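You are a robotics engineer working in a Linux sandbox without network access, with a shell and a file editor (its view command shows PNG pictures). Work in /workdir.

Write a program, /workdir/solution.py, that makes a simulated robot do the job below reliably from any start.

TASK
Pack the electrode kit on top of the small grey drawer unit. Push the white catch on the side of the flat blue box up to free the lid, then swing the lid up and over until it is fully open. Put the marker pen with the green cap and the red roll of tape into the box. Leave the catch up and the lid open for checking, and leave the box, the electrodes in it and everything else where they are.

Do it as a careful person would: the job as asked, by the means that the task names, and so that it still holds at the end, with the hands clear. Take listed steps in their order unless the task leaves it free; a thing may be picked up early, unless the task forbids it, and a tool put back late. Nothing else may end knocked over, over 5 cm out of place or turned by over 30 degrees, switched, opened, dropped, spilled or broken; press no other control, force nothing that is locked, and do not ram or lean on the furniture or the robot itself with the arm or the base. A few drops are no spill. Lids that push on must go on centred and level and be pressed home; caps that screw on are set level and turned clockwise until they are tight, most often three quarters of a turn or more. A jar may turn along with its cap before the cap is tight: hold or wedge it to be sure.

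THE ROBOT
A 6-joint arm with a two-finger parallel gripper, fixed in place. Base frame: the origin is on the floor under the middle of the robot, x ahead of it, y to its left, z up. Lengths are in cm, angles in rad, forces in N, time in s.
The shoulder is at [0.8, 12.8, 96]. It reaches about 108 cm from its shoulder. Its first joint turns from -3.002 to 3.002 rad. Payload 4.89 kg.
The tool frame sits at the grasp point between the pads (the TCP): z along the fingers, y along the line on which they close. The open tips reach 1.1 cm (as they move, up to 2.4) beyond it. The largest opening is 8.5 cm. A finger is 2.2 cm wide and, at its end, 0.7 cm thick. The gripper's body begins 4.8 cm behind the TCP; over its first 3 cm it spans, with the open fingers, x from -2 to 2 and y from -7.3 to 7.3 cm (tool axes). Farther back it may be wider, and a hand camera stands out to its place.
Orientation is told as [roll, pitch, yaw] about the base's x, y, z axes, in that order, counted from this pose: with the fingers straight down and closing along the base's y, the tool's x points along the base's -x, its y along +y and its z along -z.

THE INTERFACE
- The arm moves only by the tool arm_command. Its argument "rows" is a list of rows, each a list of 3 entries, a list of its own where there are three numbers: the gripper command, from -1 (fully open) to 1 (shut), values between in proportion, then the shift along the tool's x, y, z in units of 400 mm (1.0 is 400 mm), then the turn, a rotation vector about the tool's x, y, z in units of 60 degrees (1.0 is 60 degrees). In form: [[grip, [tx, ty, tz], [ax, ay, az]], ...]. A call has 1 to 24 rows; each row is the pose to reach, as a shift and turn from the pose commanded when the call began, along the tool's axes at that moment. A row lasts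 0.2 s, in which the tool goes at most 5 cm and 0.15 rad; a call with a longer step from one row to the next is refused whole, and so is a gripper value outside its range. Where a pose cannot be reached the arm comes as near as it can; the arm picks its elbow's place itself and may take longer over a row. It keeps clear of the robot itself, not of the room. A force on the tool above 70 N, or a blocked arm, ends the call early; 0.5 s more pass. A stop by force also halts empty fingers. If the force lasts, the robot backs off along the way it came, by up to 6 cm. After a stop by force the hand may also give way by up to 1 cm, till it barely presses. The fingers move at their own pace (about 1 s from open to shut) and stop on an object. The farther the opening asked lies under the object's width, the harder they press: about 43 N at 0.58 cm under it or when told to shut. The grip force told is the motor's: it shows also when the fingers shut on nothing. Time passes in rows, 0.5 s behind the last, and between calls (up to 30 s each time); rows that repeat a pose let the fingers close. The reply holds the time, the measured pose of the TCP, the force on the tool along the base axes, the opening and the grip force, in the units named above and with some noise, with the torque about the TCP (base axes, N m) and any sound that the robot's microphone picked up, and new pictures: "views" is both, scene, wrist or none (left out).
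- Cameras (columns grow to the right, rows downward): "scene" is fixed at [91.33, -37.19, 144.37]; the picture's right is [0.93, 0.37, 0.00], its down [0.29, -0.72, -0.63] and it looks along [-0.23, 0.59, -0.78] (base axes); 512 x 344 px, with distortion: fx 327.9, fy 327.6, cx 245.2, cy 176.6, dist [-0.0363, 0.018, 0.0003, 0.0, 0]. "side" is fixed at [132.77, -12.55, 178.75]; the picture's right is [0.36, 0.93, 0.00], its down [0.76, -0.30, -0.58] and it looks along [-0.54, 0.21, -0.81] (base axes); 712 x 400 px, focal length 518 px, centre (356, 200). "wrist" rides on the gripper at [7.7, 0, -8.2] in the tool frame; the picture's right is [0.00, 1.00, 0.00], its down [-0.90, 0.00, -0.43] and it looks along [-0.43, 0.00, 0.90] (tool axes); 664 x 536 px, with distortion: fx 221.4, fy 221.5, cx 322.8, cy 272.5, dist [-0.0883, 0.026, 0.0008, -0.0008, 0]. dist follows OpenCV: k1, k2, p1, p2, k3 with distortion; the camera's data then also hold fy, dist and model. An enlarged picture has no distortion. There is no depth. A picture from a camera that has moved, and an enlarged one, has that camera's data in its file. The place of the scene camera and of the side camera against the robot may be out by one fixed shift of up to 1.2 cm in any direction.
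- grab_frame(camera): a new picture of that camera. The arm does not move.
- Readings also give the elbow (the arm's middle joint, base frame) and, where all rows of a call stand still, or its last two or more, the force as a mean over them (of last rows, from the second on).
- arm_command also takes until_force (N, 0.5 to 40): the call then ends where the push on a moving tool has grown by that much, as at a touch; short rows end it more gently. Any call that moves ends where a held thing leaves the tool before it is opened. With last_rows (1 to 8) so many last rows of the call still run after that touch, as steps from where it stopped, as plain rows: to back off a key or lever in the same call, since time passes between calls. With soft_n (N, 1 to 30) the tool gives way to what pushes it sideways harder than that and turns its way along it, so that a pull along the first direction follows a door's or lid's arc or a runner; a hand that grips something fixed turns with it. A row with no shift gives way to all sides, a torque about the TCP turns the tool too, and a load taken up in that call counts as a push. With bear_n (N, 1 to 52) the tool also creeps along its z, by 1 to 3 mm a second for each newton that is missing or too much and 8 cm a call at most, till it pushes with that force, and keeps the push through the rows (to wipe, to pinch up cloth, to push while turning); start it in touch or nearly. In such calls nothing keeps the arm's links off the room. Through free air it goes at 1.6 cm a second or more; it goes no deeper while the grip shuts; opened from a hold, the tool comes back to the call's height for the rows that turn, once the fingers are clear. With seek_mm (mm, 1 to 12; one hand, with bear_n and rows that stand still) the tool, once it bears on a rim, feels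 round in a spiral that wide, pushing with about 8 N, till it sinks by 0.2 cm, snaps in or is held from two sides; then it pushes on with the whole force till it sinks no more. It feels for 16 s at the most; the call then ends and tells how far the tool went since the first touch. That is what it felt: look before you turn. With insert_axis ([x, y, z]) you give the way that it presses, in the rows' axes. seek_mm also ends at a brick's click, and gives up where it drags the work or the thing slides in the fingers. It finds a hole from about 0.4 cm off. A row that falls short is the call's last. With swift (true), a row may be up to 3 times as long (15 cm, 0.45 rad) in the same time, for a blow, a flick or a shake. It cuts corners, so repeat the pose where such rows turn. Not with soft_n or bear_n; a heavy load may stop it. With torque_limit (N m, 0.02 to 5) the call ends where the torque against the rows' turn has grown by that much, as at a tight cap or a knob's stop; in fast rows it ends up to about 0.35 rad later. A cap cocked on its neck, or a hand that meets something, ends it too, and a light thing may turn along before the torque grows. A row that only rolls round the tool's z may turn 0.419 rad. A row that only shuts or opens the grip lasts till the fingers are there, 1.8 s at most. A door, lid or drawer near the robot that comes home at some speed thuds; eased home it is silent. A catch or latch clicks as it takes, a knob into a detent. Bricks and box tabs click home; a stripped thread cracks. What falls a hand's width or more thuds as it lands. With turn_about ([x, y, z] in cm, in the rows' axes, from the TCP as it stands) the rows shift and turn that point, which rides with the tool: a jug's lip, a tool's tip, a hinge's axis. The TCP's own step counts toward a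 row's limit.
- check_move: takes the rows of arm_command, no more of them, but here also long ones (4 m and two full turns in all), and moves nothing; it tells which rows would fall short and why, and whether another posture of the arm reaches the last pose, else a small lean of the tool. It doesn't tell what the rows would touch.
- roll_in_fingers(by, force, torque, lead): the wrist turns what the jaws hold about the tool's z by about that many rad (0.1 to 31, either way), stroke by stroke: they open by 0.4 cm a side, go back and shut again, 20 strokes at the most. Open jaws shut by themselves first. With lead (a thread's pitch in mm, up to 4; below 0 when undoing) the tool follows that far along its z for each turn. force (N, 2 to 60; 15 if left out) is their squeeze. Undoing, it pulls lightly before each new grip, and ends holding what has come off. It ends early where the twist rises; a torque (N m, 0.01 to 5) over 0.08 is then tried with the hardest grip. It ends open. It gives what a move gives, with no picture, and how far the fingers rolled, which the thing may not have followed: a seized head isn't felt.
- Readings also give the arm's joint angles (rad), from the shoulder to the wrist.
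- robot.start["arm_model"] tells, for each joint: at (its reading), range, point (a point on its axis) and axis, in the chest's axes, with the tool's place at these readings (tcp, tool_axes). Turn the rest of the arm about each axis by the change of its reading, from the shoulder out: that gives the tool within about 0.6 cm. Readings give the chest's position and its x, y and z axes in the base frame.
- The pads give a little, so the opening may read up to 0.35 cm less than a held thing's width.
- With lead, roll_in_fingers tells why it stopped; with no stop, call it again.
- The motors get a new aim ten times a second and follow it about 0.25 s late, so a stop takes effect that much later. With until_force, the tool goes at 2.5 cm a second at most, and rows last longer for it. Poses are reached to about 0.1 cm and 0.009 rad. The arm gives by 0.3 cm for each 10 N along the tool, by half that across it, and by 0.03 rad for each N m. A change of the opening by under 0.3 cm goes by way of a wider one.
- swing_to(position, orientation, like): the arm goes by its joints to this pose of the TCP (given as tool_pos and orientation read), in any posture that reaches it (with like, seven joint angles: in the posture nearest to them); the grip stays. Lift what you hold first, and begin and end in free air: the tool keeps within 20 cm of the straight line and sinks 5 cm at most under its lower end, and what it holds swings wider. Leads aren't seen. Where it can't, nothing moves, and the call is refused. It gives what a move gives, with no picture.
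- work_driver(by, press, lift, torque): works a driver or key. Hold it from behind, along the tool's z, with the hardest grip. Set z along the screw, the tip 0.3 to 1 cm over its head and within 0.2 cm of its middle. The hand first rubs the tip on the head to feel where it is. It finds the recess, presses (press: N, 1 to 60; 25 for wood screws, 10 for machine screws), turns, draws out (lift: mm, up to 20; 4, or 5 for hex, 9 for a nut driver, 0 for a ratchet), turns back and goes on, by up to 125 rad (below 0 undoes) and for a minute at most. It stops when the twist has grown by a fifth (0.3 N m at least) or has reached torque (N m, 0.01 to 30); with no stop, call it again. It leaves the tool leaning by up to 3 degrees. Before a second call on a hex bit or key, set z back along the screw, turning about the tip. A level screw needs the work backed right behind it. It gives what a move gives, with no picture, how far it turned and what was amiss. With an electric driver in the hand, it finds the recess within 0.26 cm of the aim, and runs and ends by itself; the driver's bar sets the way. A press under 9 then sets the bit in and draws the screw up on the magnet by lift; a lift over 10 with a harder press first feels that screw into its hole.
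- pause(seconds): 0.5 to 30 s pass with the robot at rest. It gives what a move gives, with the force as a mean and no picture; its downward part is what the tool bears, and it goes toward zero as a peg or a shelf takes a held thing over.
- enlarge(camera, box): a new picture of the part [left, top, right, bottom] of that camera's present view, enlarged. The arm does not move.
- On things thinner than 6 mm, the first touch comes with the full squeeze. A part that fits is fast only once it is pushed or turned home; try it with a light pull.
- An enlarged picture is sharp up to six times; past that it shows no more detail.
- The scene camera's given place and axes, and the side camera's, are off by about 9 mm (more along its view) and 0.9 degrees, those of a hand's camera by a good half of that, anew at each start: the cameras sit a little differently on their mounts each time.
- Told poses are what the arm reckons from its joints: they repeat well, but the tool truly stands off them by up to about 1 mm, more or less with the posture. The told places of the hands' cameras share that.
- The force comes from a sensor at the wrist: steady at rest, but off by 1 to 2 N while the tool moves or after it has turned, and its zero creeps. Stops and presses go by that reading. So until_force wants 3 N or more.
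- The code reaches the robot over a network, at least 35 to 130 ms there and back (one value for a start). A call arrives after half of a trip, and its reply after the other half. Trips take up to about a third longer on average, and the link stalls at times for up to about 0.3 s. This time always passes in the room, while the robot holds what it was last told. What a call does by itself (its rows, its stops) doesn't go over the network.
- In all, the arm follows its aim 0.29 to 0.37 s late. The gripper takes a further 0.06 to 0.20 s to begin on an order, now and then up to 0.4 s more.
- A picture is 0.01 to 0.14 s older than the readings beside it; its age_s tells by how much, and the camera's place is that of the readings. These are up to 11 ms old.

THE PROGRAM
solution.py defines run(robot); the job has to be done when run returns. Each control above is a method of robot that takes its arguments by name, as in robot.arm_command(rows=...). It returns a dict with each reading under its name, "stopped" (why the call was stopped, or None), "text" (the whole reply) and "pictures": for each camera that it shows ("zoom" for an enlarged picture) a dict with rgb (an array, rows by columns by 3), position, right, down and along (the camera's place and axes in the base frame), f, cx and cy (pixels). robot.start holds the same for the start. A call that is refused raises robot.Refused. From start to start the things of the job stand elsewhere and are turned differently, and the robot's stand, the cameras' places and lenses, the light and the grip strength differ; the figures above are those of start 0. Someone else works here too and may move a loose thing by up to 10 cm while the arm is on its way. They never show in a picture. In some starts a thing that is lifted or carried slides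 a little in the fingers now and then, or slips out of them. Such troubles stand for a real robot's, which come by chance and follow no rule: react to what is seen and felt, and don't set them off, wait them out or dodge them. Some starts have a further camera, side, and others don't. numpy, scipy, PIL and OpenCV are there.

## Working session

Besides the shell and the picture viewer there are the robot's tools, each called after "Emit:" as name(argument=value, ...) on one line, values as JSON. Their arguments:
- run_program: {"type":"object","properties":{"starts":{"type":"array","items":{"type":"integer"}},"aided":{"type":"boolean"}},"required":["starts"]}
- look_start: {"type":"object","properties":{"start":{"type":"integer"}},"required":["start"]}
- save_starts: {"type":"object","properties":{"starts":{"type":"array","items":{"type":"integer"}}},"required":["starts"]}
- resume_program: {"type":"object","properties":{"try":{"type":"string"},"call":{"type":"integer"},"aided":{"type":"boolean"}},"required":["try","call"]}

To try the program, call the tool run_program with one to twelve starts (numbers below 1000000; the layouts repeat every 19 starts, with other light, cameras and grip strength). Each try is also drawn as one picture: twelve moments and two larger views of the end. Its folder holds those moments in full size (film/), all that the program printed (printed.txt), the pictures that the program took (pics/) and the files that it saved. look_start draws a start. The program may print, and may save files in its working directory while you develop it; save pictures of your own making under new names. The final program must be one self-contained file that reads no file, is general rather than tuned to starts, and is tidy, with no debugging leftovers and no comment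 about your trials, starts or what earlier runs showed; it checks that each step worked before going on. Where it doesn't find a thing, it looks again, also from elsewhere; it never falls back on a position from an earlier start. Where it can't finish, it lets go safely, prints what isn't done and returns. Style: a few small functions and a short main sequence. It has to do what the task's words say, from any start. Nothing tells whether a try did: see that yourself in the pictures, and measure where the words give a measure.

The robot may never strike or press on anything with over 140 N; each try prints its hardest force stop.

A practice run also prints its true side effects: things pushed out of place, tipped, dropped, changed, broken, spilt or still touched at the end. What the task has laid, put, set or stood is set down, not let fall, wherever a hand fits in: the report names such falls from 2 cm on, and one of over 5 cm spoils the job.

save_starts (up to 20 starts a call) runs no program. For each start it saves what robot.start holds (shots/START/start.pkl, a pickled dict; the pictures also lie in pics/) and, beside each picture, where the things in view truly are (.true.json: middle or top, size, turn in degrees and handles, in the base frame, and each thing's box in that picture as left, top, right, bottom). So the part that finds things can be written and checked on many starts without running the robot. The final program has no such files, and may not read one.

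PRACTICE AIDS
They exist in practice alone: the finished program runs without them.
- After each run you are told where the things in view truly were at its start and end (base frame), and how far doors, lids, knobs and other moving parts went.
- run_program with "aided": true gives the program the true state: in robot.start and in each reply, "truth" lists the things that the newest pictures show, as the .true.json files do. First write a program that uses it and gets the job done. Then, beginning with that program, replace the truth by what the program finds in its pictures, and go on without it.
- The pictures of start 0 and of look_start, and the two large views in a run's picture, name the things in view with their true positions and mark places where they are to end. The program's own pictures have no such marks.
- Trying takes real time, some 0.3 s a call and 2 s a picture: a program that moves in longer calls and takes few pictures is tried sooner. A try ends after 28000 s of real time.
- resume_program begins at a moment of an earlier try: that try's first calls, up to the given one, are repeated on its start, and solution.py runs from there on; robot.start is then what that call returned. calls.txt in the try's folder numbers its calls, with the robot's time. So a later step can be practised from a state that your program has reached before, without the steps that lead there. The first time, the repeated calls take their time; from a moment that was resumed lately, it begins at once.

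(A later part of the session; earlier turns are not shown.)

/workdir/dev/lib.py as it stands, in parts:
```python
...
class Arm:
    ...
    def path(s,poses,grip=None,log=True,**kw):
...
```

Emit:
run_program(starts=[190,191,192,193,194,195,196,197,198,199])

```text
start 190: the program ran to its end; ended at 174 s after 72 calls; force stops 0; side effects: none; picture: runs/023_start190/film.png
truly, at the start (base frame, cm): electrode box catch middle [76.6, 17.0, 65.6], turned to -0.0 degrees (shut 0.0, open 90.0); electrode box lid middle [85.9, 20.6, 64.6], turned to -0.0 degrees (shut 0.0, open 105.0); marker pen middle [77.7, -2.8, 60.9], turned -56.0 degrees; electrode box middle [85.5, 20.0, 62.5], turned 152.0 degrees; insulating tape middle [86.7, -11.2, 60.9], turned -151.0 degrees
truly, at the end (base frame, cm): electrode box catch middle [76.7, 17.3, 65.6], turned to 88.2 degrees (shut 0.0, open 90.0); electrode box lid middle [90.4, 29.5, 71.4], turned to 105.0 degrees (shut 0.0, open 105.0); marker pen middle [87.3, 17.6, 61.3], turned -27.0 degrees; electrode box middle [85.9, 20.5, 62.5], turned 153.0 degrees; insulating tape middle [89.8, 22.7, 61.3], turned -73.0 degrees; snap electrode middle [80.6, 23.8, 60.8], turned 153.0 degrees; snap electrode middle [79.4, 21.0, 60.8], turned 153.0 degrees; lid middle [99.8, 2.3, 70.6], turned -45.0 degrees; snap electrode middle [81.8, 26.7, 60.8], turned 153.0 degrees; snap electrode middle [77.6, 22.6, 60.8], turned 153.0 degrees; snap electrode middle [78.9, 25.5, 60.8], turned 153.0 degrees; snap electrode middle [80.1, 28.4, 60.8], turned 153.0 degrees; stapler arm middle [106.8, 26.2, 64.1], turned to -0.0 degrees (shut 0.0, open 9.0); washing soda tub middle [99.8, 2.3, 65.4], turned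 -45.0 degrees; stapler middle [106.9, 26.3, 61.6], turned -135.0 degrees; top drawer unit drawer middle [88.6, 8.0, 50.3], slid to 0.0 (shut 0.0, open 45.5)
truly, parts that move: electrode box catch turns from 0 (shut) to 90 (open) degrees: -0 at the start, -0 to 88.2 on the way, 88.2 at the end; electrode box lid turns from 0 (shut) to 105 (open) degrees: -0 at the start, -0 to 105 on the way, 105 at the end; stapler arm turns from 0 (shut) to 9 (open) degrees: -0 at the start, -0 to -0 on the way, -0 at the end; top drawer unit drawer slides from 0 (shut) to 455 (open) mm: 0 at the start, 0 to 0 on the way, 0 at the end; middle drawer unit drawer slides from 0 (shut) to 455 (open) mm: 0 at the start, 0 to 0 on the way, 0 at the end; left supply cupboard door turns from 0 (shut) to 108 (open) degrees: 0 at the start, 0 to 0 on the way, 0 at the end
Done: the catch and the lid are open; the marker pen and the tape are in the box.

start 191: the program ran to its end; ended at 171 s after 70 calls; force stops 0; side effects: none; picture: runs/023_start191/film.png
truly, at the start (base frame, cm): electrode box catch middle [76.9, 19.0, 65.6], turned to -0.0 degrees (shut 0.0, open 90.0); electrode box lid middle [81.6, 10.3, 64.6], turned to -0.0 degrees (shut 0.0, open 105.0); marker pen middle [77.2, -10.7, 60.9], turned 135.0 degrees; electrode box middle [80.9, 10.5, 62.5], turned 69.0 degrees; insulating tape middle [85.3, -20.6, 60.9], turned 30.0 degrees
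truly, at the end (base frame, cm): electrode box catch middle [77.2, 18.8, 65.6], turned to 88.3 degrees (shut 0.0, open 90.0); electrode box lid middle [91.1, 6.9, 71.4], turned to 105.0 degrees (shut 0.0, open 105.0); marker pen middle [79.3, 8.3, 61.3], turned 71.0 degrees; electrode box middle [81.5, 10.2, 62.5], turned 71.0 degrees; insulating tape middle [83.6, 6.6, 61.3], turned 32.0 degrees; snap electrode middle [84.2, 15.9, 60.8], turned 71.0 degrees; snap electrode middle [81.2, 16.7, 60.8], turned 71.0 degrees; snap electrode middle [87.2, 15.0, 60.8], turned 71.0 degrees; snap electrode middle [82.6, 18.6, 60.8], turned 71.0 degrees; snap electrode middle [85.6, 17.8, 60.8], turned 71.0 degrees; snap electrode middle [88.6, 16.9, 60.8], turned 71.0 degrees; lid middle [98.1, -12.5, 70.6], turned -45.0 degrees; stapler arm middle [105.0, 11.4, 64.1], turned to -0.0 degrees (shut 0.0, open 9.0); stapler middle [105.1, 11.5, 61.6], turned -135.0 degrees; washing soda tub middle [98.1, -12.5, 65.4], turned -45.0 degrees; top drawer unit drawer middle [88.6, 0.9, 50.3], slid to 0.0 (shut 0.0, open 45.5)
truly, parts that move: electrode box catch turns from 0 (shut) to 90 (open) degrees: -0 at the start, -0 to 88.4 on the way, 88.3 at the end; electrode box lid turns from 0 (shut) to 105 (open) degrees: -0 at the start, -0 to 105 on the way, 105 at the end; stapler arm turns from 0 (shut) to 9 (open) degrees: -0 at the start, -0 to -0 on the way, -0 at the end; top drawer unit drawer slides from 0 (shut) to 455 (open) mm: 0 at the start, 0 to 0 on the way, 0 at the end; middle drawer unit drawer slides from 0 (shut) to 455 (open) mm: 0 at the start, 0 to 0 on the way, 0 at the end; left supply cupboard door turns from 0 (shut) to 108 (open) degrees: 0 at the start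, 0 to 0 on the way, 0 at the end
Done: the catch and the lid are open; the marker pen and the tape are in the box.

start 192: the program ran to its end; ended at 206 s after 82 calls; force stops 0; side effects: none; picture: runs/023_start192/film.png
truly, at the start (base frame, cm): electrode box catch middle [61.3, 6.5, 65.6], turned to -0.0 degrees (shut 0.0, open 90.0); electrode box lid middle [71.2, 7.1, 64.6], turned to -0.0 degrees (shut 0.0, open 105.0); marker pen middle [65.1, -2.7, 60.9], turned 136.0 degrees; electrode box middle [70.7, 6.6, 62.5], turned 135.0 degrees; insulating tape middle [72.0, -15.0, 60.9], turned -133.0 degrees; lid middle [85.4, -6.9, 70.6], turned -45.0 degrees
truly, at the end (base frame, cm): electrode box catch middle [61.4, 6.8, 65.6], turned to 88.8 degrees (shut 0.0, open 90.0); electrode box lid middle [78.2, 14.2, 71.4], turned to 105.0 degrees (shut 0.0, open 105.0); marker pen middle [71.7, 3.9, 61.3], turned 135.0 degrees; electrode box middle [71.1, 7.0, 62.5], turned 135.0 degrees; insulating tape middle [75.3, 7.3, 61.3], turned -131.0 degrees; lid middle [85.4, -6.9, 70.6], turned -45.0 degrees; snap electrode middle [67.1, 11.8, 60.8], turned 135.0 degrees; snap electrode middle [65.0, 9.5, 60.8], turned 135.0 degrees; snap electrode middle [69.1, 14.2, 60.8], turned 135.0 degrees; snap electrode middle [63.9, 11.6, 60.8], turned 135.0 degrees; snap electrode middle [65.9, 13.9, 60.8], turned 135.0 degrees; snap electrode middle [68.0, 16.3, 60.8], turned 135.0 degrees; washing soda tub middle [85.4, -6.9, 65.4], turned -45.0 degrees; stapler arm middle [92.4, 17.0, 64.1], turned to -0.0 degrees (shut 0.0, open 9.0); stapler middle [92.5, 17.1, 61.6], turned -135.0 degrees; top drawer unit drawer middle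 [81.5, 0.9, 50.3], slid to 0.0 (shut 0.0, open 45.5)
truly, parts that move: electrode box catch turns from 0 (shut) to 90 (open) degrees: -0 at the start, -0 to 88.8 on the way, 88.8 at the end; electrode box lid turns from 0 (shut) to 105 (open) degrees: -0 at the start, -0 to 105 on the way, 105 at the end; stapler arm turns from 0 (shut) to 9 (open) degrees: -0 at the start, -0 to -0 on the way, -0 at the end; top drawer unit drawer slides from 0 (shut) to 455 (open) mm: 0 at the start, 0 to 0 on the way, 0 at the end; middle drawer unit drawer slides from 0 (shut) to 455 (open) mm: 0 at the start, 0 to 0 on the way, 0 at the end; left supply cupboard door turns from 0 (shut) to 108 (open) degrees: 0 at the start, 0 to 0 on the way, 0 at the end
Done: the catch and the lid are open; the marker pen and the tape are in the box.

start 193: the program ran to its end; ended at 219 s after 85 calls; force stops 0; side effects: none; picture: runs/023_start193/film.png
truly, at the start (base frame, cm): electrode box catch middle [75.2, 33.0, 65.6], turned to -0.0 degrees (shut 0.0, open 90.0); electrode box lid middle [76.2, 23.2, 64.6], turned to -0.0 degrees (shut 0.0, open 105.0); marker pen middle [59.0, 7.1, 60.9], turned -45.0 degrees; electrode box middle [75.7, 23.7, 62.5], turned 47.0 degrees; insulating tape middle [97.4, 8.6, 60.9], turned 153.0 degrees
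truly, at the end (base frame, cm): electrode box catch middle [75.5, 33.0, 65.6], turned to 88.3 degrees (shut 0.0, open 90.0); electrode box lid middle [83.4, 16.4, 71.4], turned to 105.0 degrees (shut 0.0, open 105.0); marker pen middle [72.9, 22.6, 61.3], turned -133.0 degrees; electrode box middle [76.0, 23.3, 62.5], turned 47.0 degrees; insulating tape middle [76.3, 19.2, 61.3], turned -173.0 degrees; snap electrode middle [80.7, 27.4, 60.8], turned 47.0 degrees; snap electrode middle [78.3, 29.4, 60.8], turned 47.0 degrees; snap electrode middle [83.1, 25.5, 60.8], turned 47.0 degrees; snap electrode middle [80.3, 30.6, 60.8], turned 47.0 degrees; snap electrode middle [82.8, 28.6, 60.8], turned 47.0 degrees; snap electrode middle [85.2, 26.7, 60.8], turned 47.0 degrees; stapler arm middle [97.4, 23.9, 64.1], turned to -0.0 degrees (shut 0.0, open 9.0); lid middle [90.4, -0.1, 70.6], turned -45.0 degrees; stapler middle [97.5, 24.0, 61.6], turned -135.0 degrees; washing soda tub middle [90.4, -0.1, 65.4], turned -45.0 degrees; top drawer unit drawer middle [81.5, 8.0, 50.3], slid to 0.0 (shut 0.0, open 45.5)
truly, parts that move: electrode box catch turns from 0 (shut) to 90 (open) degrees: -0 at the start, -0 to 88.3 on the way, 88.3 at the end; electrode box lid turns from 0 (shut) to 105 (open) degrees: -0 at the start, -0 to 105 on the way, 105 at the end; stapler arm turns from 0 (shut) to 9 (open) degrees: -0 at the start, -0 to -0 on the way, -0 at the end; top drawer unit drawer slides from 0 (shut) to 455 (open) mm: 0 at the start, 0 to 0 on the way, 0 at the end; middle drawer unit drawer slides from 0 (shut) to 455 (open) mm: 0 at the start, 0 to 0 on the way, 0 at the end
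Done: the catch and the lid are open; the marker pen and the tape are in the box.

start 194: the program ran to its end; ended at 163 s after 70 calls; force stops 0; side effects: none; picture: runs/023_start194/film.png
truly, at the start (base frame, cm): electrode box catch middle [73.2, 7.4, 65.6], turned to -0.0 degrees (shut 0.0, open 90.0); electrode box lid middle [83.0, 8.8, 64.6], turned to -0.0 degrees (shut 0.0, open 105.0); marker pen middle [77.3, -4.2, 60.9], turned -56.0 degrees; electrode box middle [82.6, 8.2, 62.5], turned 139.0 degrees; insulating tape middle [89.8, -15.1, 60.9], turned 108.0 degrees
truly, at the end (base frame, cm): electrode box catch middle [73.2, 7.8, 65.6], turned to 88.6 degrees (shut 0.0, open 90.0); electrode box lid middle [89.5, 16.3, 71.4], turned to 105.0 degrees (shut 0.0, open 105.0); marker pen middle [83.3, 5.4, 61.3], turned -41.0 degrees; electrode box middle [82.9, 8.7, 62.5], turned 139.0 degrees; insulating tape middle [86.8, 9.3, 61.3], turned 171.0 degrees; snap electrode middle [78.5, 13.2, 60.8], turned 139.0 degrees; snap electrode middle [76.7, 10.7, 60.8], turned 139.0 degrees; snap electrode middle [80.4, 15.7, 60.8], turned 139.0 degrees; snap electrode middle [75.4, 12.7, 60.8], turned 139.0 degrees; snap electrode middle [77.3, 15.2, 60.8], turned 139.0 degrees; snap electrode middle [79.1, 17.7, 60.8], turned 139.0 degrees; lid middle [100.9, -8.3, 70.6], turned -45.0 degrees; washing soda tub middle [100.9, -8.3, 65.4], turned -45.0 degrees; stapler arm middle [107.9, 15.7, 64.1], turned to -0.0 degrees (shut 0.0, open 9.0); stapler middle [108.0, 15.8, 61.6], turned -135.0 degrees; top drawer unit drawer middle [92.1, 4.4, 50.3], slid to 0.0 (shut 0.0, open 45.5)
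truly, parts that move: electrode box catch turns from 0 (shut) to 90 (open) degrees: -0 at the start, -0 to 88.6 on the way, 88.6 at the end; electrode box lid turns from 0 (shut) to 105 (open) degrees: -0 at the start, -0 to 105 on the way, 105 at the end; stapler arm turns from 0 (shut) to 9 (open) degrees: -0 at the start, -0 to -0 on the way, -0 at the end; top drawer unit drawer slides from 0 (shut) to 455 (open) mm: 0 at the start, 0 to 0 on the way, 0 at the end; middle drawer unit drawer slides from 0 (shut) to 455 (open) mm: 0 at the start, 0 to 0 on the way, 0 at the end; left supply cupboard door turns from 0 (shut) to 108 (open) degrees: 0 at the start, 0 to 0 on the way, 0 at the end
Done: the catch and the lid are open; the marker pen and the tape are in the box.

start 195: the program ran to its end; ended at 176 s after 71 calls; force stops 0; side effects: none; picture: runs/023_start195/film.png
truly, at the start (base frame, cm): electrode box catch middle [78.0, 10.8, 65.6], turned to -0.0 degrees (shut 0.0, open 90.0); electrode box lid middle [87.9, 11.5, 64.6], turned to -0.0 degrees (shut 0.0, open 105.0); marker pen middle [76.9, -0.3, 60.9], turned -17.0 degrees; electrode box middle [87.4, 11.0, 62.5], turned 135.0 degrees; insulating tape middle [84.3, -9.9, 60.9], turned -161.0 degrees
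truly, at the end (base frame, cm): electrode box catch middle [78.4, 11.1, 65.6], turned to 88.2 degrees (shut 0.0, open 90.0); electrode box lid middle [95.1, 18.6, 71.4], turned to 105.0 degrees (shut 0.0, open 105.0); marker pen middle [88.6, 8.0, 61.3], turned -44.0 degrees; electrode box middle [88.1, 11.4, 62.5], turned 135.0 degrees; insulating tape middle [92.2, 11.7, 61.3], turned -9.0 degrees; lid middle [102.1, -2.5, 70.6], turned -45.0 degrees; snap electrode middle [84.0, 16.2, 60.8], turned 135.0 degrees; snap electrode middle [82.0, 13.8, 60.8], turned 135.0 degrees; snap electrode middle [86.1, 18.5, 60.8], turned 135.0 degrees; snap electrode middle [80.9, 15.9, 60.8], turned 135.0 degrees; snap electrode middle [82.9, 18.3, 60.8], turned 135.0 degrees; snap electrode middle [84.9, 20.6, 60.8], turned 135.0 degrees; washing soda tub middle [102.1, -2.5, 65.4], turned -45.0 degrees; stapler arm middle [109.1, 21.4, 64.1], turned to -0.0 degrees (shut 0.0, open 9.0); stapler middle [109.2, 21.5, 61.6], turned -135.0 degrees; top drawer unit drawer middle [92.1, 4.4, 50.3], slid to 0.0 (shut 0.0, open 45.5)
truly, parts that move: electrode box catch turns from 0 (shut) to 90 (open) degrees: -0 at the start, -0 to 88.3 on the way, 88.2 at the end; electrode box lid turns from 0 (shut) to 105 (open) degrees: -0 at the start, -0 to 105 on the way, 105 at the end; stapler arm turns from 0 (shut) to 9 (open) degrees: -0 at the start, -0 to -0 on the way, -0 at the end; top drawer unit drawer slides from 0 (shut) to 455 (open) mm: 0 at the start, 0 to 0 on the way, 0 at the end; middle drawer unit drawer slides from 0 (shut) to 455 (open) mm: 0 at the start, 0 to 0 on the way, 0 at the end
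Done: the catch and the lid are open; the marker pen and the tape are in the box.

start 196: the program ran to its end; ended at 165 s after 70 calls; force stops 0; side effects: none; picture: runs/023_start196/film.png
truly, at the start (base frame, cm): electrode box catch middle [68.2, 11.4, 65.6], turned to -0.0 degrees (shut 0.0, open 90.0); electrode box lid middle [78.1, 11.5, 64.6], turned to -0.0 degrees (shut 0.0, open 105.0); marker pen middle [67.9, -5.2, 60.9], turned 128.0 degrees; electrode box middle [77.5, 11.0, 62.5], turned 131.0 degrees; insulating tape middle [82.0, -15.3, 60.9], turned -46.0 degrees
truly, at the end (base frame, cm): electrode box catch middle [68.5, 11.7, 65.6], turned to 87.9 degrees (shut 0.0, open 90.0); electrode box lid middle [85.7, 18.1, 71.4], turned to 105.0 degrees (shut 0.0, open 105.0); marker pen middle [78.6, 8.3, 61.3], turned 132.0 degrees; electrode box middle [78.2, 11.3, 62.5], turned 132.0 degrees; insulating tape middle [82.3, 11.5, 61.3], turned 18.0 degrees; lid middle [95.0, -2.6, 70.6], turned -45.0 degrees; snap electrode middle [74.5, 16.4, 60.8], turned 132.0 degrees; snap electrode middle [72.3, 14.1, 60.8], turned 132.0 degrees; snap electrode middle [76.7, 18.6, 60.8], turned 132.0 degrees; snap electrode middle [71.3, 16.3, 60.8], turned 132.0 degrees; snap electrode middle [73.5, 18.6, 60.8], turned 132.0 degrees; snap electrode middle [75.7, 20.8, 60.8], turned 132.0 degrees; washing soda tub middle [95.0, -2.6, 65.4], turned -45.0 degrees; stapler arm middle [101.9, 21.3, 64.1], turned to -0.0 degrees (shut 0.0, open 9.0); stapler middle [102.0, 21.4, 61.6], turned -135.0 degrees; top drawer unit drawer middle [85.0, 4.4, 50.3], slid to 0.0 (shut 0.0, open 45.5)
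truly, parts that move: electrode box catch turns from 0 (shut) to 90 (open) degrees: -0 at the start, -0 to 87.9 on the way, 87.9 at the end; electrode box lid turns from 0 (shut) to 105 (open) degrees: -0 at the start, -0 to 105 on the way, 105 at the end; stapler arm turns from 0 (shut) to 9 (open) degrees: -0 at the start, -0 to -0 on the way, -0 at the end; top drawer unit drawer slides from 0 (shut) to 455 (open) mm: 0 at the start, 0 to 0 on the way, 0 at the end; middle drawer unit drawer slides from 0 (shut) to 455 (open) mm: 0 at the start, 0 to 0 on the way, 0 at the end; left supply cupboard door turns from 0 (shut) to 108 (open) degrees: 0 at the start, 0 to 0 on the way, 0 at the end
Done: the catch and the lid are open; the marker pen and the tape are in the box.

start 197: the program ran to its end; ended at 175 s after 71 calls; force stops 0; side effects: none; picture: runs/023_start197/film.png
truly, at the start (base frame, cm): electrode box catch middle [73.1, 11.0, 65.6], turned to -0.0 degrees (shut 0.0, open 90.0); electrode box lid middle [81.8, 15.8, 64.6], turned to -0.0 degrees (shut 0.0, open 105.0); marker pen middle [62.5, 4.1, 60.9], turned 104.0 degrees; electrode box middle [81.5, 15.2, 62.5], turned 160.0 degrees; insulating tape middle [92.3, -11.5, 60.9], turned 2.0 degrees
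truly, at the end (base frame, cm): electrode box catch middle [72.9, 11.3, 65.6], turned to 89.1 degrees (shut 0.0, open 90.0); electrode box lid middle [85.1, 25.1, 71.4], turned to 105.0 degrees (shut 0.0, open 105.0); marker pen middle [83.4, 13.0, 61.3], turned 160.0 degrees; electrode box middle [81.6, 15.6, 62.5], turned 160.0 degrees; insulating tape middle [85.1, 17.7, 61.3], turned 45.0 degrees; lid middle [97.0, -0.6, 70.6], turned -45.0 degrees; snap electrode middle [76.0, 18.2, 60.8], turned 160.0 degrees; snap electrode middle [75.2, 15.2, 60.8], turned 160.0 degrees; snap electrode middle [76.9, 21.2, 60.8], turned 160.0 degrees; snap electrode middle [73.2, 16.7, 60.8], turned 160.0 degrees; snap electrode middle [74.1, 19.7, 60.8], turned 160.0 degrees; snap electrode middle [75.0, 22.7, 60.8], turned 160.0 degrees; washing soda tub middle [97.0, -0.6, 65.4], turned -45.0 degrees; stapler arm middle [104.0, 23.4, 64.1], turned to -0.0 degrees (shut 0.0, open 9.0); stapler middle [104.1, 23.5, 61.6], turned -135.0 degrees; top drawer unit drawer middle [85.0, 4.4, 50.3], slid to 0.0 (shut 0.0, open 45.5)
truly, parts that move: electrode box catch turns from 0 (shut) to 90 (open) degrees: -0 at the start, -0 to 89.1 on the way, 89.1 at the end; electrode box lid turns from 0 (shut) to 105 (open) degrees: -0 at the start, -0 to 105 on the way, 105 at the end; stapler arm turns from 0 (shut) to 9 (open) degrees: -0 at the start, -0 to -0 on the way, -0 at the end; top drawer unit drawer slides from 0 (shut) to 455 (open) mm: 0 at the start, 0 to 0 on the way, 0 at the end; middle drawer unit drawer slides from 0 (shut) to 455 (open) mm: 0 at the start, 0 to 0 on the way, 0 at the end; left supply cupboard door turns from 0 (shut) to 108 (open) degrees: 0 at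 the start, 0 to 0 on the way, 0 at the end
Done: the catch and the lid are open; the marker pen and the tape are in the box.

start 198: the program ran to its end; ended at 175 s after 71 calls; force stops 0; side effects: none; picture: runs/023_start198/film.png
truly, at the start (base frame, cm): electrode box catch middle [84.8, 34.9, 65.6], turned to -0.0 degrees (shut 0.0, open 90.0); electrode box lid middle [85.8, 25.0, 64.6], turned to -0.0 degrees (shut 0.0, open 105.0); marker pen middle [68.1, 12.9, 60.9], turned 73.0 degrees; electrode box middle [85.3, 25.5, 62.5], turned 47.0 degrees; insulating tape middle [83.1, -11.7, 60.9], turned -37.0 degrees
truly, at the end (base frame, cm): electrode box catch middle [85.0, 34.9, 65.6], turned to 88.6 degrees (shut 0.0, open 90.0); electrode box lid middle [93.2, 18.4, 71.4], turned to 105.0 degrees (shut 0.0, open 105.0); marker pen middle [82.5, 24.3, 61.3], turned 48.0 degrees; electrode box middle [85.7, 25.2, 62.5], turned 48.0 degrees; insulating tape middle [86.3, 21.2, 61.3], turned -84.0 degrees; snap electrode middle [90.3, 29.4, 60.8], turned 48.0 degrees; snap electrode middle [87.9, 31.4, 60.8], turned 48.0 degrees; snap electrode middle [92.7, 27.5, 60.8], turned 48.0 degrees; stapler arm middle [100.2, 19.6, 64.1], turned to -0.0 degrees (shut 0.0, open 9.0); snap electrode middle [89.9, 32.6, 60.8], turned 48.0 degrees; snap electrode middle [92.4, 30.6, 60.8], turned 48.0 degrees; snap electrode middle [94.8, 28.7, 60.8], turned 48.0 degrees; stapler middle [100.3, 19.7, 61.6], turned -135.0 degrees; lid middle [93.3, -4.3, 70.6], turned -45.0 degrees; washing soda tub middle [93.3, -4.3, 65.4], turned -45.0 degrees; top drawer unit drawer middle [88.6, 8.0, 50.3], slid to 0.0 (shut 0.0, open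 45.5)
truly, parts that move: electrode box catch turns from 0 (shut) to 90 (open) degrees: -0 at the start, -0 to 88.6 on the way, 88.6 at the end; electrode box lid turns from 0 (shut) to 105 (open) degrees: -0 at the start, -0 to 105 on the way, 105 at the end; stapler arm turns from 0 (shut) to 9 (open) degrees: -0 at the start, -0 to -0 on the way, -0 at the end; top drawer unit drawer slides from 0 (shut) to 455 (open) mm: 0 at the start, 0 to 0 on the way, 0 at the end; middle drawer unit drawer slides from 0 (shut) to 455 (open) mm: 0 at the start, 0 to 0 on the way, 0 at the end; left supply cupboard door turns from 0 (shut) to 108 (open) degrees: 0 at the start, 0 to 0 on the way, 0 at the end
Done: the catch and the lid are open; the marker pen and the tape are in the box.

start 199: the program ran to its end; ended at 168 s after 71 calls; force stops 0; side effects: none; picture: runs/023_start199/film.png
truly, at the start (base frame, cm): electrode box catch middle [72.3, 13.0, 65.6], turned to -0.0 degrees (shut 0.0, open 90.0); electrode box lid middle [82.2, 12.9, 64.6], turned to -0.0 degrees (shut 0.0, open 105.0); marker pen middle [70.6, 3.0, 60.9], turned -68.0 degrees; electrode box middle [81.6, 12.4, 62.5], turned 130.0 degrees; insulating tape middle [89.9, -15.9, 60.9], turned 143.0 degrees
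truly, at the end (base frame, cm): electrode box catch middle [72.6, 13.3, 65.6], turned to 87.6 degrees (shut 0.0, open 90.0); electrode box lid middle [89.9, 19.6, 71.4], turned to 105.0 degrees (shut 0.0, open 105.0); marker pen middle [82.5, 9.6, 61.3], turned -48.0 degrees; electrode box middle [82.3, 12.9, 62.5], turned 131.0 degrees; insulating tape middle [86.4, 13.1, 61.3], turned 170.0 degrees; lid middle [95.2, -2.5, 70.6], turned -45.0 degrees; snap electrode middle [78.6, 17.9, 60.8], turned 131.0 degrees; snap electrode middle [76.4, 15.7, 60.8], turned 131.0 degrees; snap electrode middle [80.8, 20.2, 60.8], turned 131.0 degrees; snap electrode middle [75.4, 17.9, 60.8], turned 131.0 degrees; snap electrode middle [77.6, 20.1, 60.8], turned 131.0 degrees; snap electrode middle [79.8, 22.4, 60.8], turned 131.0 degrees; washing soda tub middle [95.2, -2.5, 65.4], turned -45.0 degrees; stapler arm middle [102.1, 21.4, 64.1], turned to -0.0 degrees (shut 0.0, open 9.0); stapler middle [102.2, 21.5, 61.6], turned -135.0 degrees; top drawer unit drawer middle [92.1, 4.4, 50.3], slid to 0.0 (shut 0.0, open 45.5)
truly, parts that move: electrode box catch turns from 0 (shut) to 90 (open) degrees: -0 at the start, -0 to 87.6 on the way, 87.6 at the end; electrode box lid turns from 0 (shut) to 105 (open) degrees: -0 at the start, -0 to 105 on the way, 105 at the end; stapler arm turns from 0 (shut) to 9 (open) degrees: -0 at the start, -0 to -0 on the way, -0 at the end; top drawer unit drawer slides from 0 (shut) to 455 (open) mm: 0 at the start, 0 to 0 on the way, 0 at the end; middle drawer unit drawer slides from 0 (shut) to 455 (open) mm: 0 at the start, 0 to 0 on the way, 0 at the end; left supply cupboard door turns from 0 (shut) to 108 (open) degrees: 0 at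 the start, 0 to 0 on the way, 0 at the end
Done: the catch and the lid are open; the marker pen and the tape are in the box.
```

Emit:
run_program(starts=[200,201,202,203,204,205,206,207,208])

```text
start 200: the program ran to its end; ended at 173 s after 71 calls; force stops 0; side effects: none; picture: runs/024_start200/film.png
truly, at the start (base frame, cm): electrode box catch middle [56.5, -45.9, 65.6], turned to -0.0 degrees (shut 0.0, open 90.0); electrode box lid middle [57.2, -55.8, 64.6], turned to -0.0 degrees (shut 0.0, open 105.0); marker pen middle [48.4, -37.1, 60.9], turned -84.0 degrees; electrode box middle [56.7, -55.3, 62.5], turned 45.0 degrees; insulating tape middle [48.3, -80.5, 60.9], turned 152.0 degrees; lid middle [43.1, -70.0, 70.6], turned -135.0 degrees; letter tray middle [27.6, -96.9, 83.3], turned -135.0 degrees; filed card middle [26.5, -100.8, 80.5], turned -128.0 degrees; washing soda tub middle [43.1, -70.0, 65.4], turned -135.0 degrees; pen pot middle [6.0, -104.3, 84.9], turned -135.0 degrees
truly, at the end (base frame, cm): electrode box catch middle [57.0, -46.1, 65.6], turned to 88.1 degrees (shut 0.0, open 90.0); electrode box lid middle [64.4, -62.9, 71.4], turned to 105.0 degrees (shut 0.0, open 105.0); marker pen middle [53.8, -56.4, 61.3], turned -134.0 degrees; electrode box middle [57.2, -55.8, 62.5], turned 45.0 degrees; insulating tape middle [57.7, -59.8, 61.3], turned -153.0 degrees; lid middle [43.1, -70.0, 70.6], turned -135.0 degrees; snap electrode middle [62.0, -51.8, 60.8], turned 45.0 degrees; snap electrode middle [59.6, -49.8, 60.8], turned 45.0 degrees; snap electrode middle [64.4, -53.9, 60.8], turned 45.0 degrees; snap electrode middle [61.8, -48.7, 60.8], turned 45.0 degrees; snap electrode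 middle [64.1, -50.7, 60.8], turned 45.0 degrees; snap electrode middle [66.5, -52.7, 60.8], turned 45.0 degrees; washing soda tub middle [43.1, -70.0, 65.4], turned -135.0 degrees; stapler arm middle [67.1, -77.0, 64.1], turned to -0.0 degrees (shut 0.0, open 9.0); stapler middle [67.2, -77.1, 61.6], turned 135.0 degrees; top drawer unit drawer middle [46.8, -56.8, 50.3], slid to 0.0 (shut 0.0, open 45.5)
truly, parts that move: electrode box catch turns from 0 (shut) to 90 (open) degrees: -0 at the start, -0 to 88.1 on the way, 88.1 at the end; electrode box lid turns from 0 (shut) to 105 (open) degrees: -0 at the start, -0 to 105 on the way, 105 at the end; stapler arm turns from 0 (shut) to 9 (open) degrees: -0 at the start, -0 to -0 on the way, -0 at the end; top drawer unit drawer slides from 0 (shut) to 455 (open) mm: 0 at the start, 0 to 0 on the way, 0 at the end; middle drawer unit drawer slides from 0 (shut) to 455 (open) mm: 0 at the start, 0 to 0 on the way, 0 at the end
Done: the catch and the lid are open; the marker pen and the tape are in the box.

start 201: the program ran to its end; ended at 175 s after 71 calls; force stops 0; side effects: none; picture: runs/024_start201/film.png
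truly, at the start (base frame, cm): electrode box catch middle [75.4, 11.6, 65.6], turned to -0.0 degrees (shut 0.0, open 90.0); electrode box lid middle [85.1, 13.5, 64.6], turned to -0.0 degrees (shut 0.0, open 105.0); marker pen middle [76.2, -1.4, 60.9], turned -33.0 degrees; electrode box middle [84.6, 12.9, 62.5], turned 142.0 degrees; insulating tape middle [90.1, -14.9, 60.9], turned -39.0 degrees
truly, at the end (base frame, cm): electrode box catch middle [75.6, 11.8, 65.6], turned to 88.4 degrees (shut 0.0, open 90.0); electrode box lid middle [91.2, 21.4, 71.4], turned to 105.0 degrees (shut 0.0, open 105.0); marker pen middle [86.1, 10.2, 61.3], turned -37.0 degrees; electrode box middle [85.2, 13.4, 62.5], turned 143.0 degrees; insulating tape middle [89.1, 14.3, 61.3], turned 5.0 degrees; lid middle [97.3, -4.7, 70.6], turned -45.0 degrees; snap electrode middle [80.6, 17.5, 60.8], turned 143.0 degrees; snap electrode middle [78.9, 14.9, 60.8], turned 143.0 degrees; snap electrode middle [82.3, 20.2, 60.8], turned 143.0 degrees; snap electrode middle [77.4, 16.9, 60.8], turned 143.0 degrees; snap electrode middle [79.1, 19.5, 60.8], turned 143.0 degrees; snap electrode middle [80.9, 22.1, 60.8], turned 143.0 degrees; stapler arm middle [104.3, 19.3, 64.1], turned to -0.0 degrees (shut 0.0, open 9.0); washing soda tub middle [97.3, -4.7, 65.4], turned -45.0 degrees; stapler middle [104.4, 19.4, 61.6], turned -135.0 degrees; top drawer unit drawer middle [88.6, 8.0, 50.3], slid to 0.0 (shut 0.0, open 45.5)
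truly, parts that move: electrode box catch turns from 0 (shut) to 90 (open) degrees: -0 at the start, -0 to 88.4 on the way, 88.4 at the end; electrode box lid turns from 0 (shut) to 105 (open) degrees: -0 at the start, -0 to 105 on the way, 105 at the end; stapler arm turns from 0 (shut) to 9 (open) degrees: -0 at the start, -0 to -0 on the way, -0 at the end; top drawer unit drawer slides from 0 (shut) to 455 (open) mm: 0 at the start, 0 to 0 on the way, 0 at the end; middle drawer unit drawer slides from 0 (shut) to 455 (open) mm: 0 at the start, 0 to 0 on the way, 0 at the end; left supply cupboard door turns from 0 (shut) to 108 (open) degrees: 0 at the start, 0 to 0 on the way, 0 at the end
Done: the catch and the lid are open; the marker pen and the tape are in the box.

start 202: the program ran to its end; ended at 209 s after 82 calls; force stops 0; side effects: none; picture: runs/024_start202/film.png
truly, at the start (base frame, cm): electrode box catch middle [81.8, 27.3, 65.6], turned to -0.0 degrees (shut 0.0, open 90.0); electrode box lid middle [83.6, 17.5, 64.6], turned to -0.0 degrees (shut 0.0, open 105.0); marker pen middle [73.4, 3.1, 60.9], turned 167.0 degrees; electrode box middle [83.0, 18.0, 62.5], turned 51.0 degrees; insulating tape middle [86.3, -11.9, 60.9], turned 7.0 degrees
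truly, at the end (base frame, cm): electrode box catch middle [82.1, 27.1, 65.6], turned to 87.9 degrees (shut 0.0, open 90.0); electrode box lid middle [91.3, 11.2, 71.4], turned to 105.0 degrees (shut 0.0, open 105.0); marker pen middle [80.3, 16.5, 61.3], turned -127.0 degrees; electrode box middle [83.4, 17.5, 62.5], turned 52.0 degrees; insulating tape middle [84.3, 13.4, 61.3], turned -75.0 degrees; lid middle [94.3, 3.8, 70.6], turned -45.0 degrees; snap electrode middle [87.7, 22.0, 60.8], turned 52.0 degrees; snap electrode middle [85.1, 23.7, 60.8], turned 52.0 degrees; snap electrode middle [90.3, 20.2, 60.8], turned 52.0 degrees; snap electrode middle [87.1, 25.1, 60.8], turned 52.0 degrees; snap electrode middle [89.7, 23.3, 60.8], turned 52.0 degrees; snap electrode middle [92.3, 21.6, 60.8], turned 52.0 degrees; washing soda tub middle [94.3, 3.8, 65.4], turned -45.0 degrees; stapler arm middle [101.3, 27.8, 64.1], turned to -0.0 degrees (shut 0.0, open 9.0); stapler middle [101.4, 27.9, 61.6], turned -135.0 degrees; top drawer unit drawer middle [85.0, 11.5, 50.3], slid to 0.0 (shut 0.0, open 45.5)
truly, parts that move: electrode box catch turns from 0 (shut) to 90 (open) degrees: -0 at the start, -0 to 88 on the way, 87.9 at the end; electrode box lid turns from 0 (shut) to 105 (open) degrees: -0 at the start, -0 to 105 on the way, 105 at the end; stapler arm turns from 0 (shut) to 9 (open) degrees: -0 at the start, -0 to -0 on the way, -0 at the end; top drawer unit drawer slides from 0 (shut) to 455 (open) mm: 0 at the start, 0 to 0 on the way, 0 at the end; middle drawer unit drawer slides from 0 (shut) to 455 (open) mm: 0 at the start, 0 to 0 on the way, 0 at the end; left supply cupboard door turns from 0 (shut) to 108 (open) degrees: 0 at the start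, 0 to 0 on the way, 0 at the end
Done: the catch and the lid are open; the marker pen and the tape are in the box.

start 203: the program ran to its end; ended at 176 s after 72 calls; force stops 0; side effects: none; picture: runs/024_start203/film.png
truly, at the start (base frame, cm): electrode box catch middle [81.9, 24.2, 65.6], turned to -0.0 degrees (shut 0.0, open 90.0); electrode box lid middle [82.7, 14.3, 64.6], turned to -0.0 degrees (shut 0.0, open 105.0); marker pen middle [76.6, -9.3, 60.9], turned 136.0 degrees; electrode box middle [82.2, 14.8, 62.5], turned 46.0 degrees; insulating tape middle [83.9, -19.4, 60.9], turned 71.0 degrees
truly, at the end (base frame, cm): electrode box catch middle [82.3, 24.2, 65.6], turned to 89.2 degrees (shut 0.0, open 90.0); electrode box lid middle [90.0, 7.5, 71.4], turned to 105.0 degrees (shut 0.0, open 105.0); marker pen middle [79.7, 13.9, 61.3], turned 47.0 degrees; electrode box middle [82.7, 14.5, 62.5], turned 46.0 degrees; insulating tape middle [83.2, 10.5, 61.3], turned 51.0 degrees; snap electrode middle [87.4, 18.5, 60.8], turned 46.0 degrees; snap electrode middle [85.0, 20.5, 60.8], turned 46.0 degrees; snap electrode middle [89.8, 16.5, 60.8], turned 46.0 degrees; snap electrode middle [87.1, 21.7, 60.8], turned 46.0 degrees; snap electrode middle [89.5, 19.7, 60.8], turned 46.0 degrees; snap electrode middle [91.9, 17.7, 60.8], turned 46.0 degrees; stapler arm middle [102.4, 14.7, 64.1], turned to -0.0 degrees (shut 0.0, open 9.0); lid middle [95.5, -9.2, 70.6], turned -45.0 degrees; stapler middle [102.5, 14.8, 61.6], turned -135.0 degrees; washing soda tub middle [95.5, -9.2, 65.4], turned -45.0 degrees; top drawer unit drawer middle [85.0, -2.6, 50.3], slid to 0.0 (shut 0.0, open 45.5)
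truly, parts that move: electrode box catch turns from 0 (shut) to 90 (open) degrees: -0 at the start, -0 to 89.2 on the way, 89.2 at the end; electrode box lid turns from 0 (shut) to 105 (open) degrees: -0 at the start, -0 to 105 on the way, 105 at the end; stapler arm turns from 0 (shut) to 9 (open) degrees: -0 at the start, -0 to -0 on the way, -0 at the end; top drawer unit drawer slides from 0 (shut) to 455 (open) mm: 0 at the start, 0 to 0 on the way, 0 at the end; middle drawer unit drawer slides from 0 (shut) to 455 (open) mm: 0 at the start, 0 to 0 on the way, 0 at the end; left supply cupboard door turns from 0 (shut) to 108 (open) degrees: 0 at the start, 0 to 0 on the way, 0 at the end
Done: the catch and the lid are open; the marker pen and the tape are in the box.

start 204: the program ran to its end; ended at 186 s after 76 calls; force stops 0; side effects: none; picture: runs/024_start204/film.png
truly, at the start (base frame, cm): electrode box catch middle [86.8, 32.7, 65.6], turned to -0.0 degrees (shut 0.0, open 90.0); electrode box lid middle [86.0, 22.8, 64.6], turned to -0.0 degrees (shut 0.0, open 105.0); marker pen middle [83.7, -11.2, 60.9], turned 135.0 degrees; electrode box middle [85.6, 23.3, 62.5], turned 37.0 degrees; insulating tape middle [91.7, -7.3, 60.9], turned 175.0 degrees
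truly, at the end (base frame, cm): electrode box catch middle [86.9, 32.6, 65.6], turned to 88.6 degrees (shut 0.0, open 90.0); electrode box lid middle [91.9, 14.9, 71.4], turned to 105.0 degrees (shut 0.0, open 105.0); marker pen middle [82.5, 22.9, 61.3], turned -142.0 degrees; electrode box middle [85.8, 23.0, 62.5], turned 37.0 degrees; insulating tape middle [85.7, 18.8, 61.3], turned 133.0 degrees; snap electrode middle [91.1, 26.2, 60.8], turned 37.0 degrees; snap electrode middle [89.1, 28.6, 60.8], turned 37.0 degrees; snap electrode middle [93.1, 23.9, 60.8], turned 37.0 degrees; snap electrode middle [91.3, 29.4, 60.8], turned 37.0 degrees; snap electrode middle [93.4, 27.0, 60.8], turned 37.0 degrees; snap electrode middle [95.4, 24.7, 60.8], turned 37.0 degrees; lid middle [101.2, 3.6, 70.6], turned -45.0 degrees; stapler arm middle [108.2, 27.5, 64.1], turned to -0.0 degrees (shut 0.0, open 9.0); washing soda tub middle [101.2, 3.6, 65.4], turned -45.0 degrees; stapler middle [108.3, 27.6, 61.6], turned -135.0 degrees; top drawer unit drawer middle [88.6, 8.0, 50.3], slid to 0.0 (shut 0.0, open 45.5)
truly, parts that move: electrode box catch turns from 0 (shut) to 90 (open) degrees: -0 at the start, -0 to 88.6 on the way, 88.6 at the end; electrode box lid turns from 0 (shut) to 105 (open) degrees: -0 at the start, -0 to 105 on the way, 105 at the end; stapler arm turns from 0 (shut) to 9 (open) degrees: -0 at the start, -0 to -0 on the way, -0 at the end; top drawer unit drawer slides from 0 (shut) to 455 (open) mm: 0 at the start, 0 to 0 on the way, 0 at the end; middle drawer unit drawer slides from 0 (shut) to 455 (open) mm: 0 at the start, 0 to 0 on the way, 0 at the end; left supply cupboard door turns from 0 (shut) to 108 (open) degrees: 0 at the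 start, 0 to 0 on the way, 0 at the end
Done: the catch and the lid are open; the marker pen and the tape are in the box.

start 205: the program ran to its end; ended at 173 s after 71 calls; force stops 0; side effects: none; picture: runs/024_start205/film.png
truly, at the start (base frame, cm): electrode box catch middle [67.7, 19.6, 65.6], turned to -0.0 degrees (shut 0.0, open 90.0); electrode box lid middle [77.6, 19.0, 64.6], turned to -0.0 degrees (shut 0.0, open 105.0); marker pen middle [74.6, -0.8, 60.9], turned -50.0 degrees; electrode box middle [77.1, 18.5, 62.5], turned 127.0 degrees; insulating tape middle [85.1, -12.0, 60.9], turned -12.0 degrees
truly, at the end (base frame, cm): electrode box catch middle [68.2, 20.0, 65.6], turned to 87.4 degrees (shut 0.0, open 90.0); electrode box lid middle [85.8, 25.3, 71.4], turned to 105.0 degrees (shut 0.0, open 105.0); marker pen middle [77.9, 15.7, 61.3], turned -52.0 degrees; electrode box middle [77.9, 19.1, 62.5], turned 128.0 degrees; insulating tape middle [82.1, 18.8, 61.3], turned 39.0 degrees; lid middle [90.4, 2.2, 70.6], turned -45.0 degrees; snap electrode middle [74.5, 24.3, 60.8], turned 128.0 degrees; snap electrode middle [72.2, 22.2, 60.8], turned 128.0 degrees; snap electrode middle [76.8, 26.4, 60.8], turned 128.0 degrees; snap electrode middle [71.3, 24.4, 60.8], turned 128.0 degrees; snap electrode middle [73.6, 26.5, 60.8], turned 128.0 degrees; snap electrode middle [75.9, 28.6, 60.8], turned 128.0 degrees; washing soda tub middle [90.4, 2.2, 65.4], turned -45.0 degrees; stapler arm middle [97.4, 26.1, 64.1], turned to -0.0 degrees (shut 0.0, open 9.0); stapler middle [97.5, 26.2, 61.6], turned -135.0 degrees; top drawer unit drawer middle [85.0, 11.5, 50.3], slid to 0.0 (shut 0.0, open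 45.5)
truly, parts that move: electrode box catch turns from 0 (shut) to 90 (open) degrees: -0 at the start, -0 to 87.4 on the way, 87.4 at the end; electrode box lid turns from 0 (shut) to 105 (open) degrees: -0 at the start, -0 to 105 on the way, 105 at the end; stapler arm turns from 0 (shut) to 9 (open) degrees: -0 at the start, -0 to -0 on the way, -0 at the end; top drawer unit drawer slides from 0 (shut) to 455 (open) mm: 0 at the start, 0 to 0 on the way, 0 at the end; middle drawer unit drawer slides from 0 (shut) to 455 (open) mm: 0 at the start, 0 to 0 on the way, 0 at the end; left supply cupboard door turns from 0 (shut) to 108 (open) degrees: 0 at the start, 0 to 0 on the way, 0 at the end
Done: the catch and the lid are open; the marker pen and the tape are in the box.

start 206: the program ran to its end; ended at 177 s after 70 calls; force stops 0; side effects: none; picture: runs/024_start206/film.png
truly, at the start (base frame, cm): electrode box catch middle [67.9, 14.0, 65.6], turned to -0.0 degrees (shut 0.0, open 90.0); electrode box lid middle [77.8, 14.7, 64.6], turned to -0.0 degrees (shut 0.0, open 105.0); marker pen middle [65.1, 6.0, 60.9], turned -38.0 degrees; electrode box middle [77.3, 14.2, 62.5], turned 135.0 degrees; insulating tape middle [85.0, -10.2, 60.9], turned 50.0 degrees
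truly, at the end (base frame, cm): electrode box catch middle [68.2, 14.2, 65.6], turned to 88.1 degrees (shut 0.0, open 90.0); electrode box lid middle [85.0, 21.8, 71.4], turned to 105.0 degrees (shut 0.0, open 105.0); marker pen middle [78.5, 11.3, 61.3], turned -45.0 degrees; electrode box middle [77.9, 14.5, 62.5], turned 136.0 degrees; insulating tape middle [82.1, 14.9, 61.3], turned 77.0 degrees; lid middle [92.0, 0.6, 70.6], turned -45.0 degrees; snap electrode middle [73.9, 19.3, 60.8], turned 136.0 degrees; snap electrode middle [71.9, 16.9, 60.8], turned 136.0 degrees; snap electrode middle [75.9, 21.7, 60.8], turned 136.0 degrees; snap electrode middle [70.7, 19.0, 60.8], turned 136.0 degrees; snap electrode middle [72.7, 21.4, 60.8], turned 136.0 degrees; snap electrode middle [74.8, 23.8, 60.8], turned 136.0 degrees; washing soda tub middle [92.0, 0.6, 65.4], turned -45.0 degrees; stapler arm middle [99.0, 24.6, 64.1], turned to -0.0 degrees (shut 0.0, open 9.0); stapler middle [99.1, 24.7, 61.6], turned -135.0 degrees; top drawer unit drawer middle [88.6, 8.0, 50.3], slid to 0.0 (shut 0.0, open 45.5)
truly, parts that move: electrode box catch turns from 0 (shut) to 90 (open) degrees: -0 at the start, -0 to 88.1 on the way, 88.1 at the end; electrode box lid turns from 0 (shut) to 105 (open) degrees: -0 at the start, -0 to 105 on the way, 105 at the end; stapler arm turns from 0 (shut) to 9 (open) degrees: -0 at the start, -0 to -0 on the way, -0 at the end; top drawer unit drawer slides from 0 (shut) to 455 (open) mm: 0 at the start, 0 to 0 on the way, 0 at the end; middle drawer unit drawer slides from 0 (shut) to 455 (open) mm: 0 at the start, 0 to 0 on the way, 0 at the end; left supply cupboard door turns from 0 (shut) to 108 (open) degrees: 0 at the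 start, 0 to 0 on the way, 0 at the end
Done: the catch and the lid are open; the marker pen and the tape are in the box.

start 207: the program ran to its end; ended at 238 s after 98 calls; force stops 0; side effects: none; picture: runs/024_start207/film.png
truly, at the start (base frame, cm): electrode box catch middle [72.3, 12.2, 65.6], turned to -0.0 degrees (shut 0.0, open 90.0); electrode box lid middle [82.2, 12.9, 64.6], turned to -0.0 degrees (shut 0.0, open 105.0); marker pen middle [73.4, 2.7, 60.9], turned 146.0 degrees; electrode box middle [81.7, 12.4, 62.5], turned 135.0 degrees; insulating tape middle [88.4, -15.0, 60.9], turned -7.0 degrees
truly, at the end (base frame, cm): electrode box catch middle [72.7, 12.5, 65.6], turned to 88.3 degrees (shut 0.0, open 90.0); electrode box lid middle [89.4, 20.1, 71.4], turned to 105.0 degrees (shut 0.0, open 105.0); marker pen middle [83.0, 9.9, 61.3], turned 135.0 degrees; electrode box middle [82.3, 12.8, 62.5], turned 136.0 degrees; insulating tape middle [86.7, 13.4, 61.3], turned 49.0 degrees; lid middle [96.4, -1.2, 70.6], turned -45.0 degrees; snap electrode middle [78.3, 17.6, 60.8], turned 136.0 degrees; snap electrode middle [76.3, 15.2, 60.8], turned 136.0 degrees; snap electrode middle [80.4, 20.0, 60.8], turned 136.0 degrees; snap electrode middle [75.1, 17.4, 60.8], turned 136.0 degrees; snap electrode middle [77.2, 19.7, 60.8], turned 136.0 degrees; snap electrode middle [79.2, 22.1, 60.8], turned 136.0 degrees; washing soda tub middle [96.4, -1.2, 65.4], turned -45.0 degrees; stapler arm middle [103.4, 22.7, 64.1], turned to -0.0 degrees (shut 0.0, open 9.0); stapler middle [103.4, 22.8, 61.6], turned -135.0 degrees; top drawer unit drawer middle [85.0, 4.4, 50.3], slid to 0.0 (shut 0.0, open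 45.5)
truly, parts that move: electrode box catch turns from 0 (shut) to 90 (open) degrees: -0 at the start, -0 to 88.3 on the way, 88.3 at the end; electrode box lid turns from 0 (shut) to 105 (open) degrees: -0 at the start, -0 to 105 on the way, 105 at the end; stapler arm turns from 0 (shut) to 9 (open) degrees: -0 at the start, -0 to -0 on the way, -0 at the end; top drawer unit drawer slides from 0 (shut) to 455 (open) mm: 0 at the start, 0 to 0 on the way, 0 at the end; middle drawer unit drawer slides from 0 (shut) to 455 (open) mm: 0 at the start, 0 to 0 on the way, 0 at the end; left supply cupboard door turns from 0 (shut) to 108 (open) degrees: 0 at the start, 0 to 0 on the way, 0 at the end
Done: the catch and the lid are open; the marker pen and the tape are in the box.

start 208: the program ran to its end; ended at 181 s after 72 calls; force stops 0; side effects: none; picture: runs/024_start208/film.png
truly, at the start (base frame, cm): electrode box catch middle [78.8, 21.9, 65.6], turned to -0.0 degrees (shut 0.0, open 90.0); electrode box lid middle [77.4, 12.1, 64.6], turned to -0.0 degrees (shut 0.0, open 105.0); marker pen middle [66.7, -2.2, 60.9], turned 131.0 degrees; electrode box middle [77.1, 12.7, 62.5], turned 33.0 degrees; insulating tape middle [82.7, -14.8, 60.9], turned -31.0 degrees
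truly, at the end (base frame, cm): electrode box catch middle [79.1, 21.7, 65.6], turned to 88.1 degrees (shut 0.0, open 90.0); electrode box lid middle [82.9, 3.8, 71.4], turned to 105.0 degrees (shut 0.0, open 105.0); marker pen middle [74.2, 12.4, 61.3], turned -146.0 degrees; electrode box middle [77.3, 12.2, 62.5], turned 34.0 degrees; insulating tape middle [76.9, 8.2, 61.3], turned -72.0 degrees; snap electrode middle [82.8, 15.1, 60.8], turned 34.0 degrees; snap electrode middle [80.9, 17.6, 60.8], turned 34.0 degrees; snap electrode middle [84.7, 12.6, 60.8], turned 34.0 degrees; snap electrode middle [83.2, 18.3, 60.8], turned 34.0 degrees; snap electrode middle [85.1, 15.8, 60.8], turned 34.0 degrees; snap electrode middle [87.0, 13.3, 60.8], turned 34.0 degrees; lid middle [94.0, -8.5, 70.6], turned -45.0 degrees; stapler arm middle [101.0, 15.5, 64.1], turned to -0.0 degrees (shut 0.0, open 9.0); stapler middle [101.1, 15.6, 61.6], turned -135.0 degrees; washing soda tub middle [94.0, -8.5, 65.4], turned -45.0 degrees; top drawer unit drawer middle [85.0, 4.4, 50.3], slid to 0.0 (shut 0.0, open 45.5)
truly, parts that move: electrode box catch turns from 0 (shut) to 90 (open) degrees: -0 at the start, -0 to 88.1 on the way, 88.1 at the end; electrode box lid turns from 0 (shut) to 105 (open) degrees: -0 at the start, -0 to 105 on the way, 105 at the end; stapler arm turns from 0 (shut) to 9 (open) degrees: -0 at the start, -0 to -0 on the way, -0 at the end; top drawer unit drawer slides from 0 (shut) to 455 (open) mm: 0 at the start, 0 to 0 on the way, 0 at the end; middle drawer unit drawer slides from 0 (shut) to 455 (open) mm: 0 at the start, 0 to 0 on the way, 0 at the end; left supply cupboard door turns from 0 (shut) to 108 (open) degrees: 0 at the start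, 0 to 0 on the way, 0 at the end
Done: the catch and the lid are open; the marker pen and the tape are in the box.
```

```bash
cd /workdir; md5sum solution.py dev/main.py; ls runs/024_start207 runs/024_start207/pics | head -50; python3 - <<'E'
import glob,os
from PIL import Image,ImageDraw
ims=[]
for d in sorted(glob.glob('runs/02[34]_start*')):
    f=sorted(glob.glob(d+'/pics/*zoom*.png'))[-1]
    im=Image.open(f).convert('RGB').resize((300,300)); ImageDraw.Draw(im).text((4,4),d[-3:],fill='yellow'); ims.append(im)
S=Image.new('RGB',(1500,1200))
for i,im in enumerate(ims): S.paste(im,(i%5*300,i//5*300))
os.makedirs('v',exist_ok=True); S.save('v/final_ends.png')
for s in ('023_start192','023_start193','024_start202','024_start207'):
    fs=sorted(glob.glob(f'runs/{s}/pics/*zoom*.png'))[7:]
    S=Image.new('RGB',(220*7,220*((len(fs)+6)//7)))
    for i,f in enumerate(fs):
        im=Image.open(f).convert('RGB').resize((220,220)); ImageDraw.Draw(im).text((4,4),s[-3:]+' '+os.path.basename(f)[:3],fill='yellow'); S.paste(im,(i%7*220,i//7*220))
    S.save(f'v/extra_{s[-3:]}.png')
a=[Image.open(f'v/extra_{s}.png') for s in (192,193,202,207)]
for name,part in (('a',a[:2]),('b',a[2:])):
    S=Image.new('RGB',(1540,sum(x.height for x in part))); y=0
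    for x in part: S.paste(x,(0,y)); y+=x.height
    S.save(f'v/extra_{name}.png')
E
```

```text
18684b1682078026fa14f3ee6c81dbbe  solution.py
18684b1682078026fa14f3ee6c81dbbe  dev/main.py
runs/024_start207:
calls.txt
film
film.png
pics
printed.txt
solution.py

runs/024_start207/pics:
000_scene.json
000_scene.png
000_side.json
000_side.png
000_wrist.json
000_wrist.png
001_scene.json
001_scene.png
002_wrist.json
002_wrist.png
003_side.json
003_side.png
006_zoom.json
006_zoom.png
008_zoom.json
008_zoom.png
011_zoom.json
011_zoom.png
013_zoom.json
013_zoom.png
016_zoom.json
016_zoom.png
018_zoom.json
018_zoom.png
021_zoom.json
021_zoom.png
033_zoom.json
033_zoom.png
044_zoom.json
044_zoom.png
047_zoom.json
047_zoom.png
051_zoom.json
051_zoom.png
061_zoom.json
061_zoom.png
063_zoom.json
063_zoom.png
067_zoom.json
067_zoom.png
073_zoom.json
```

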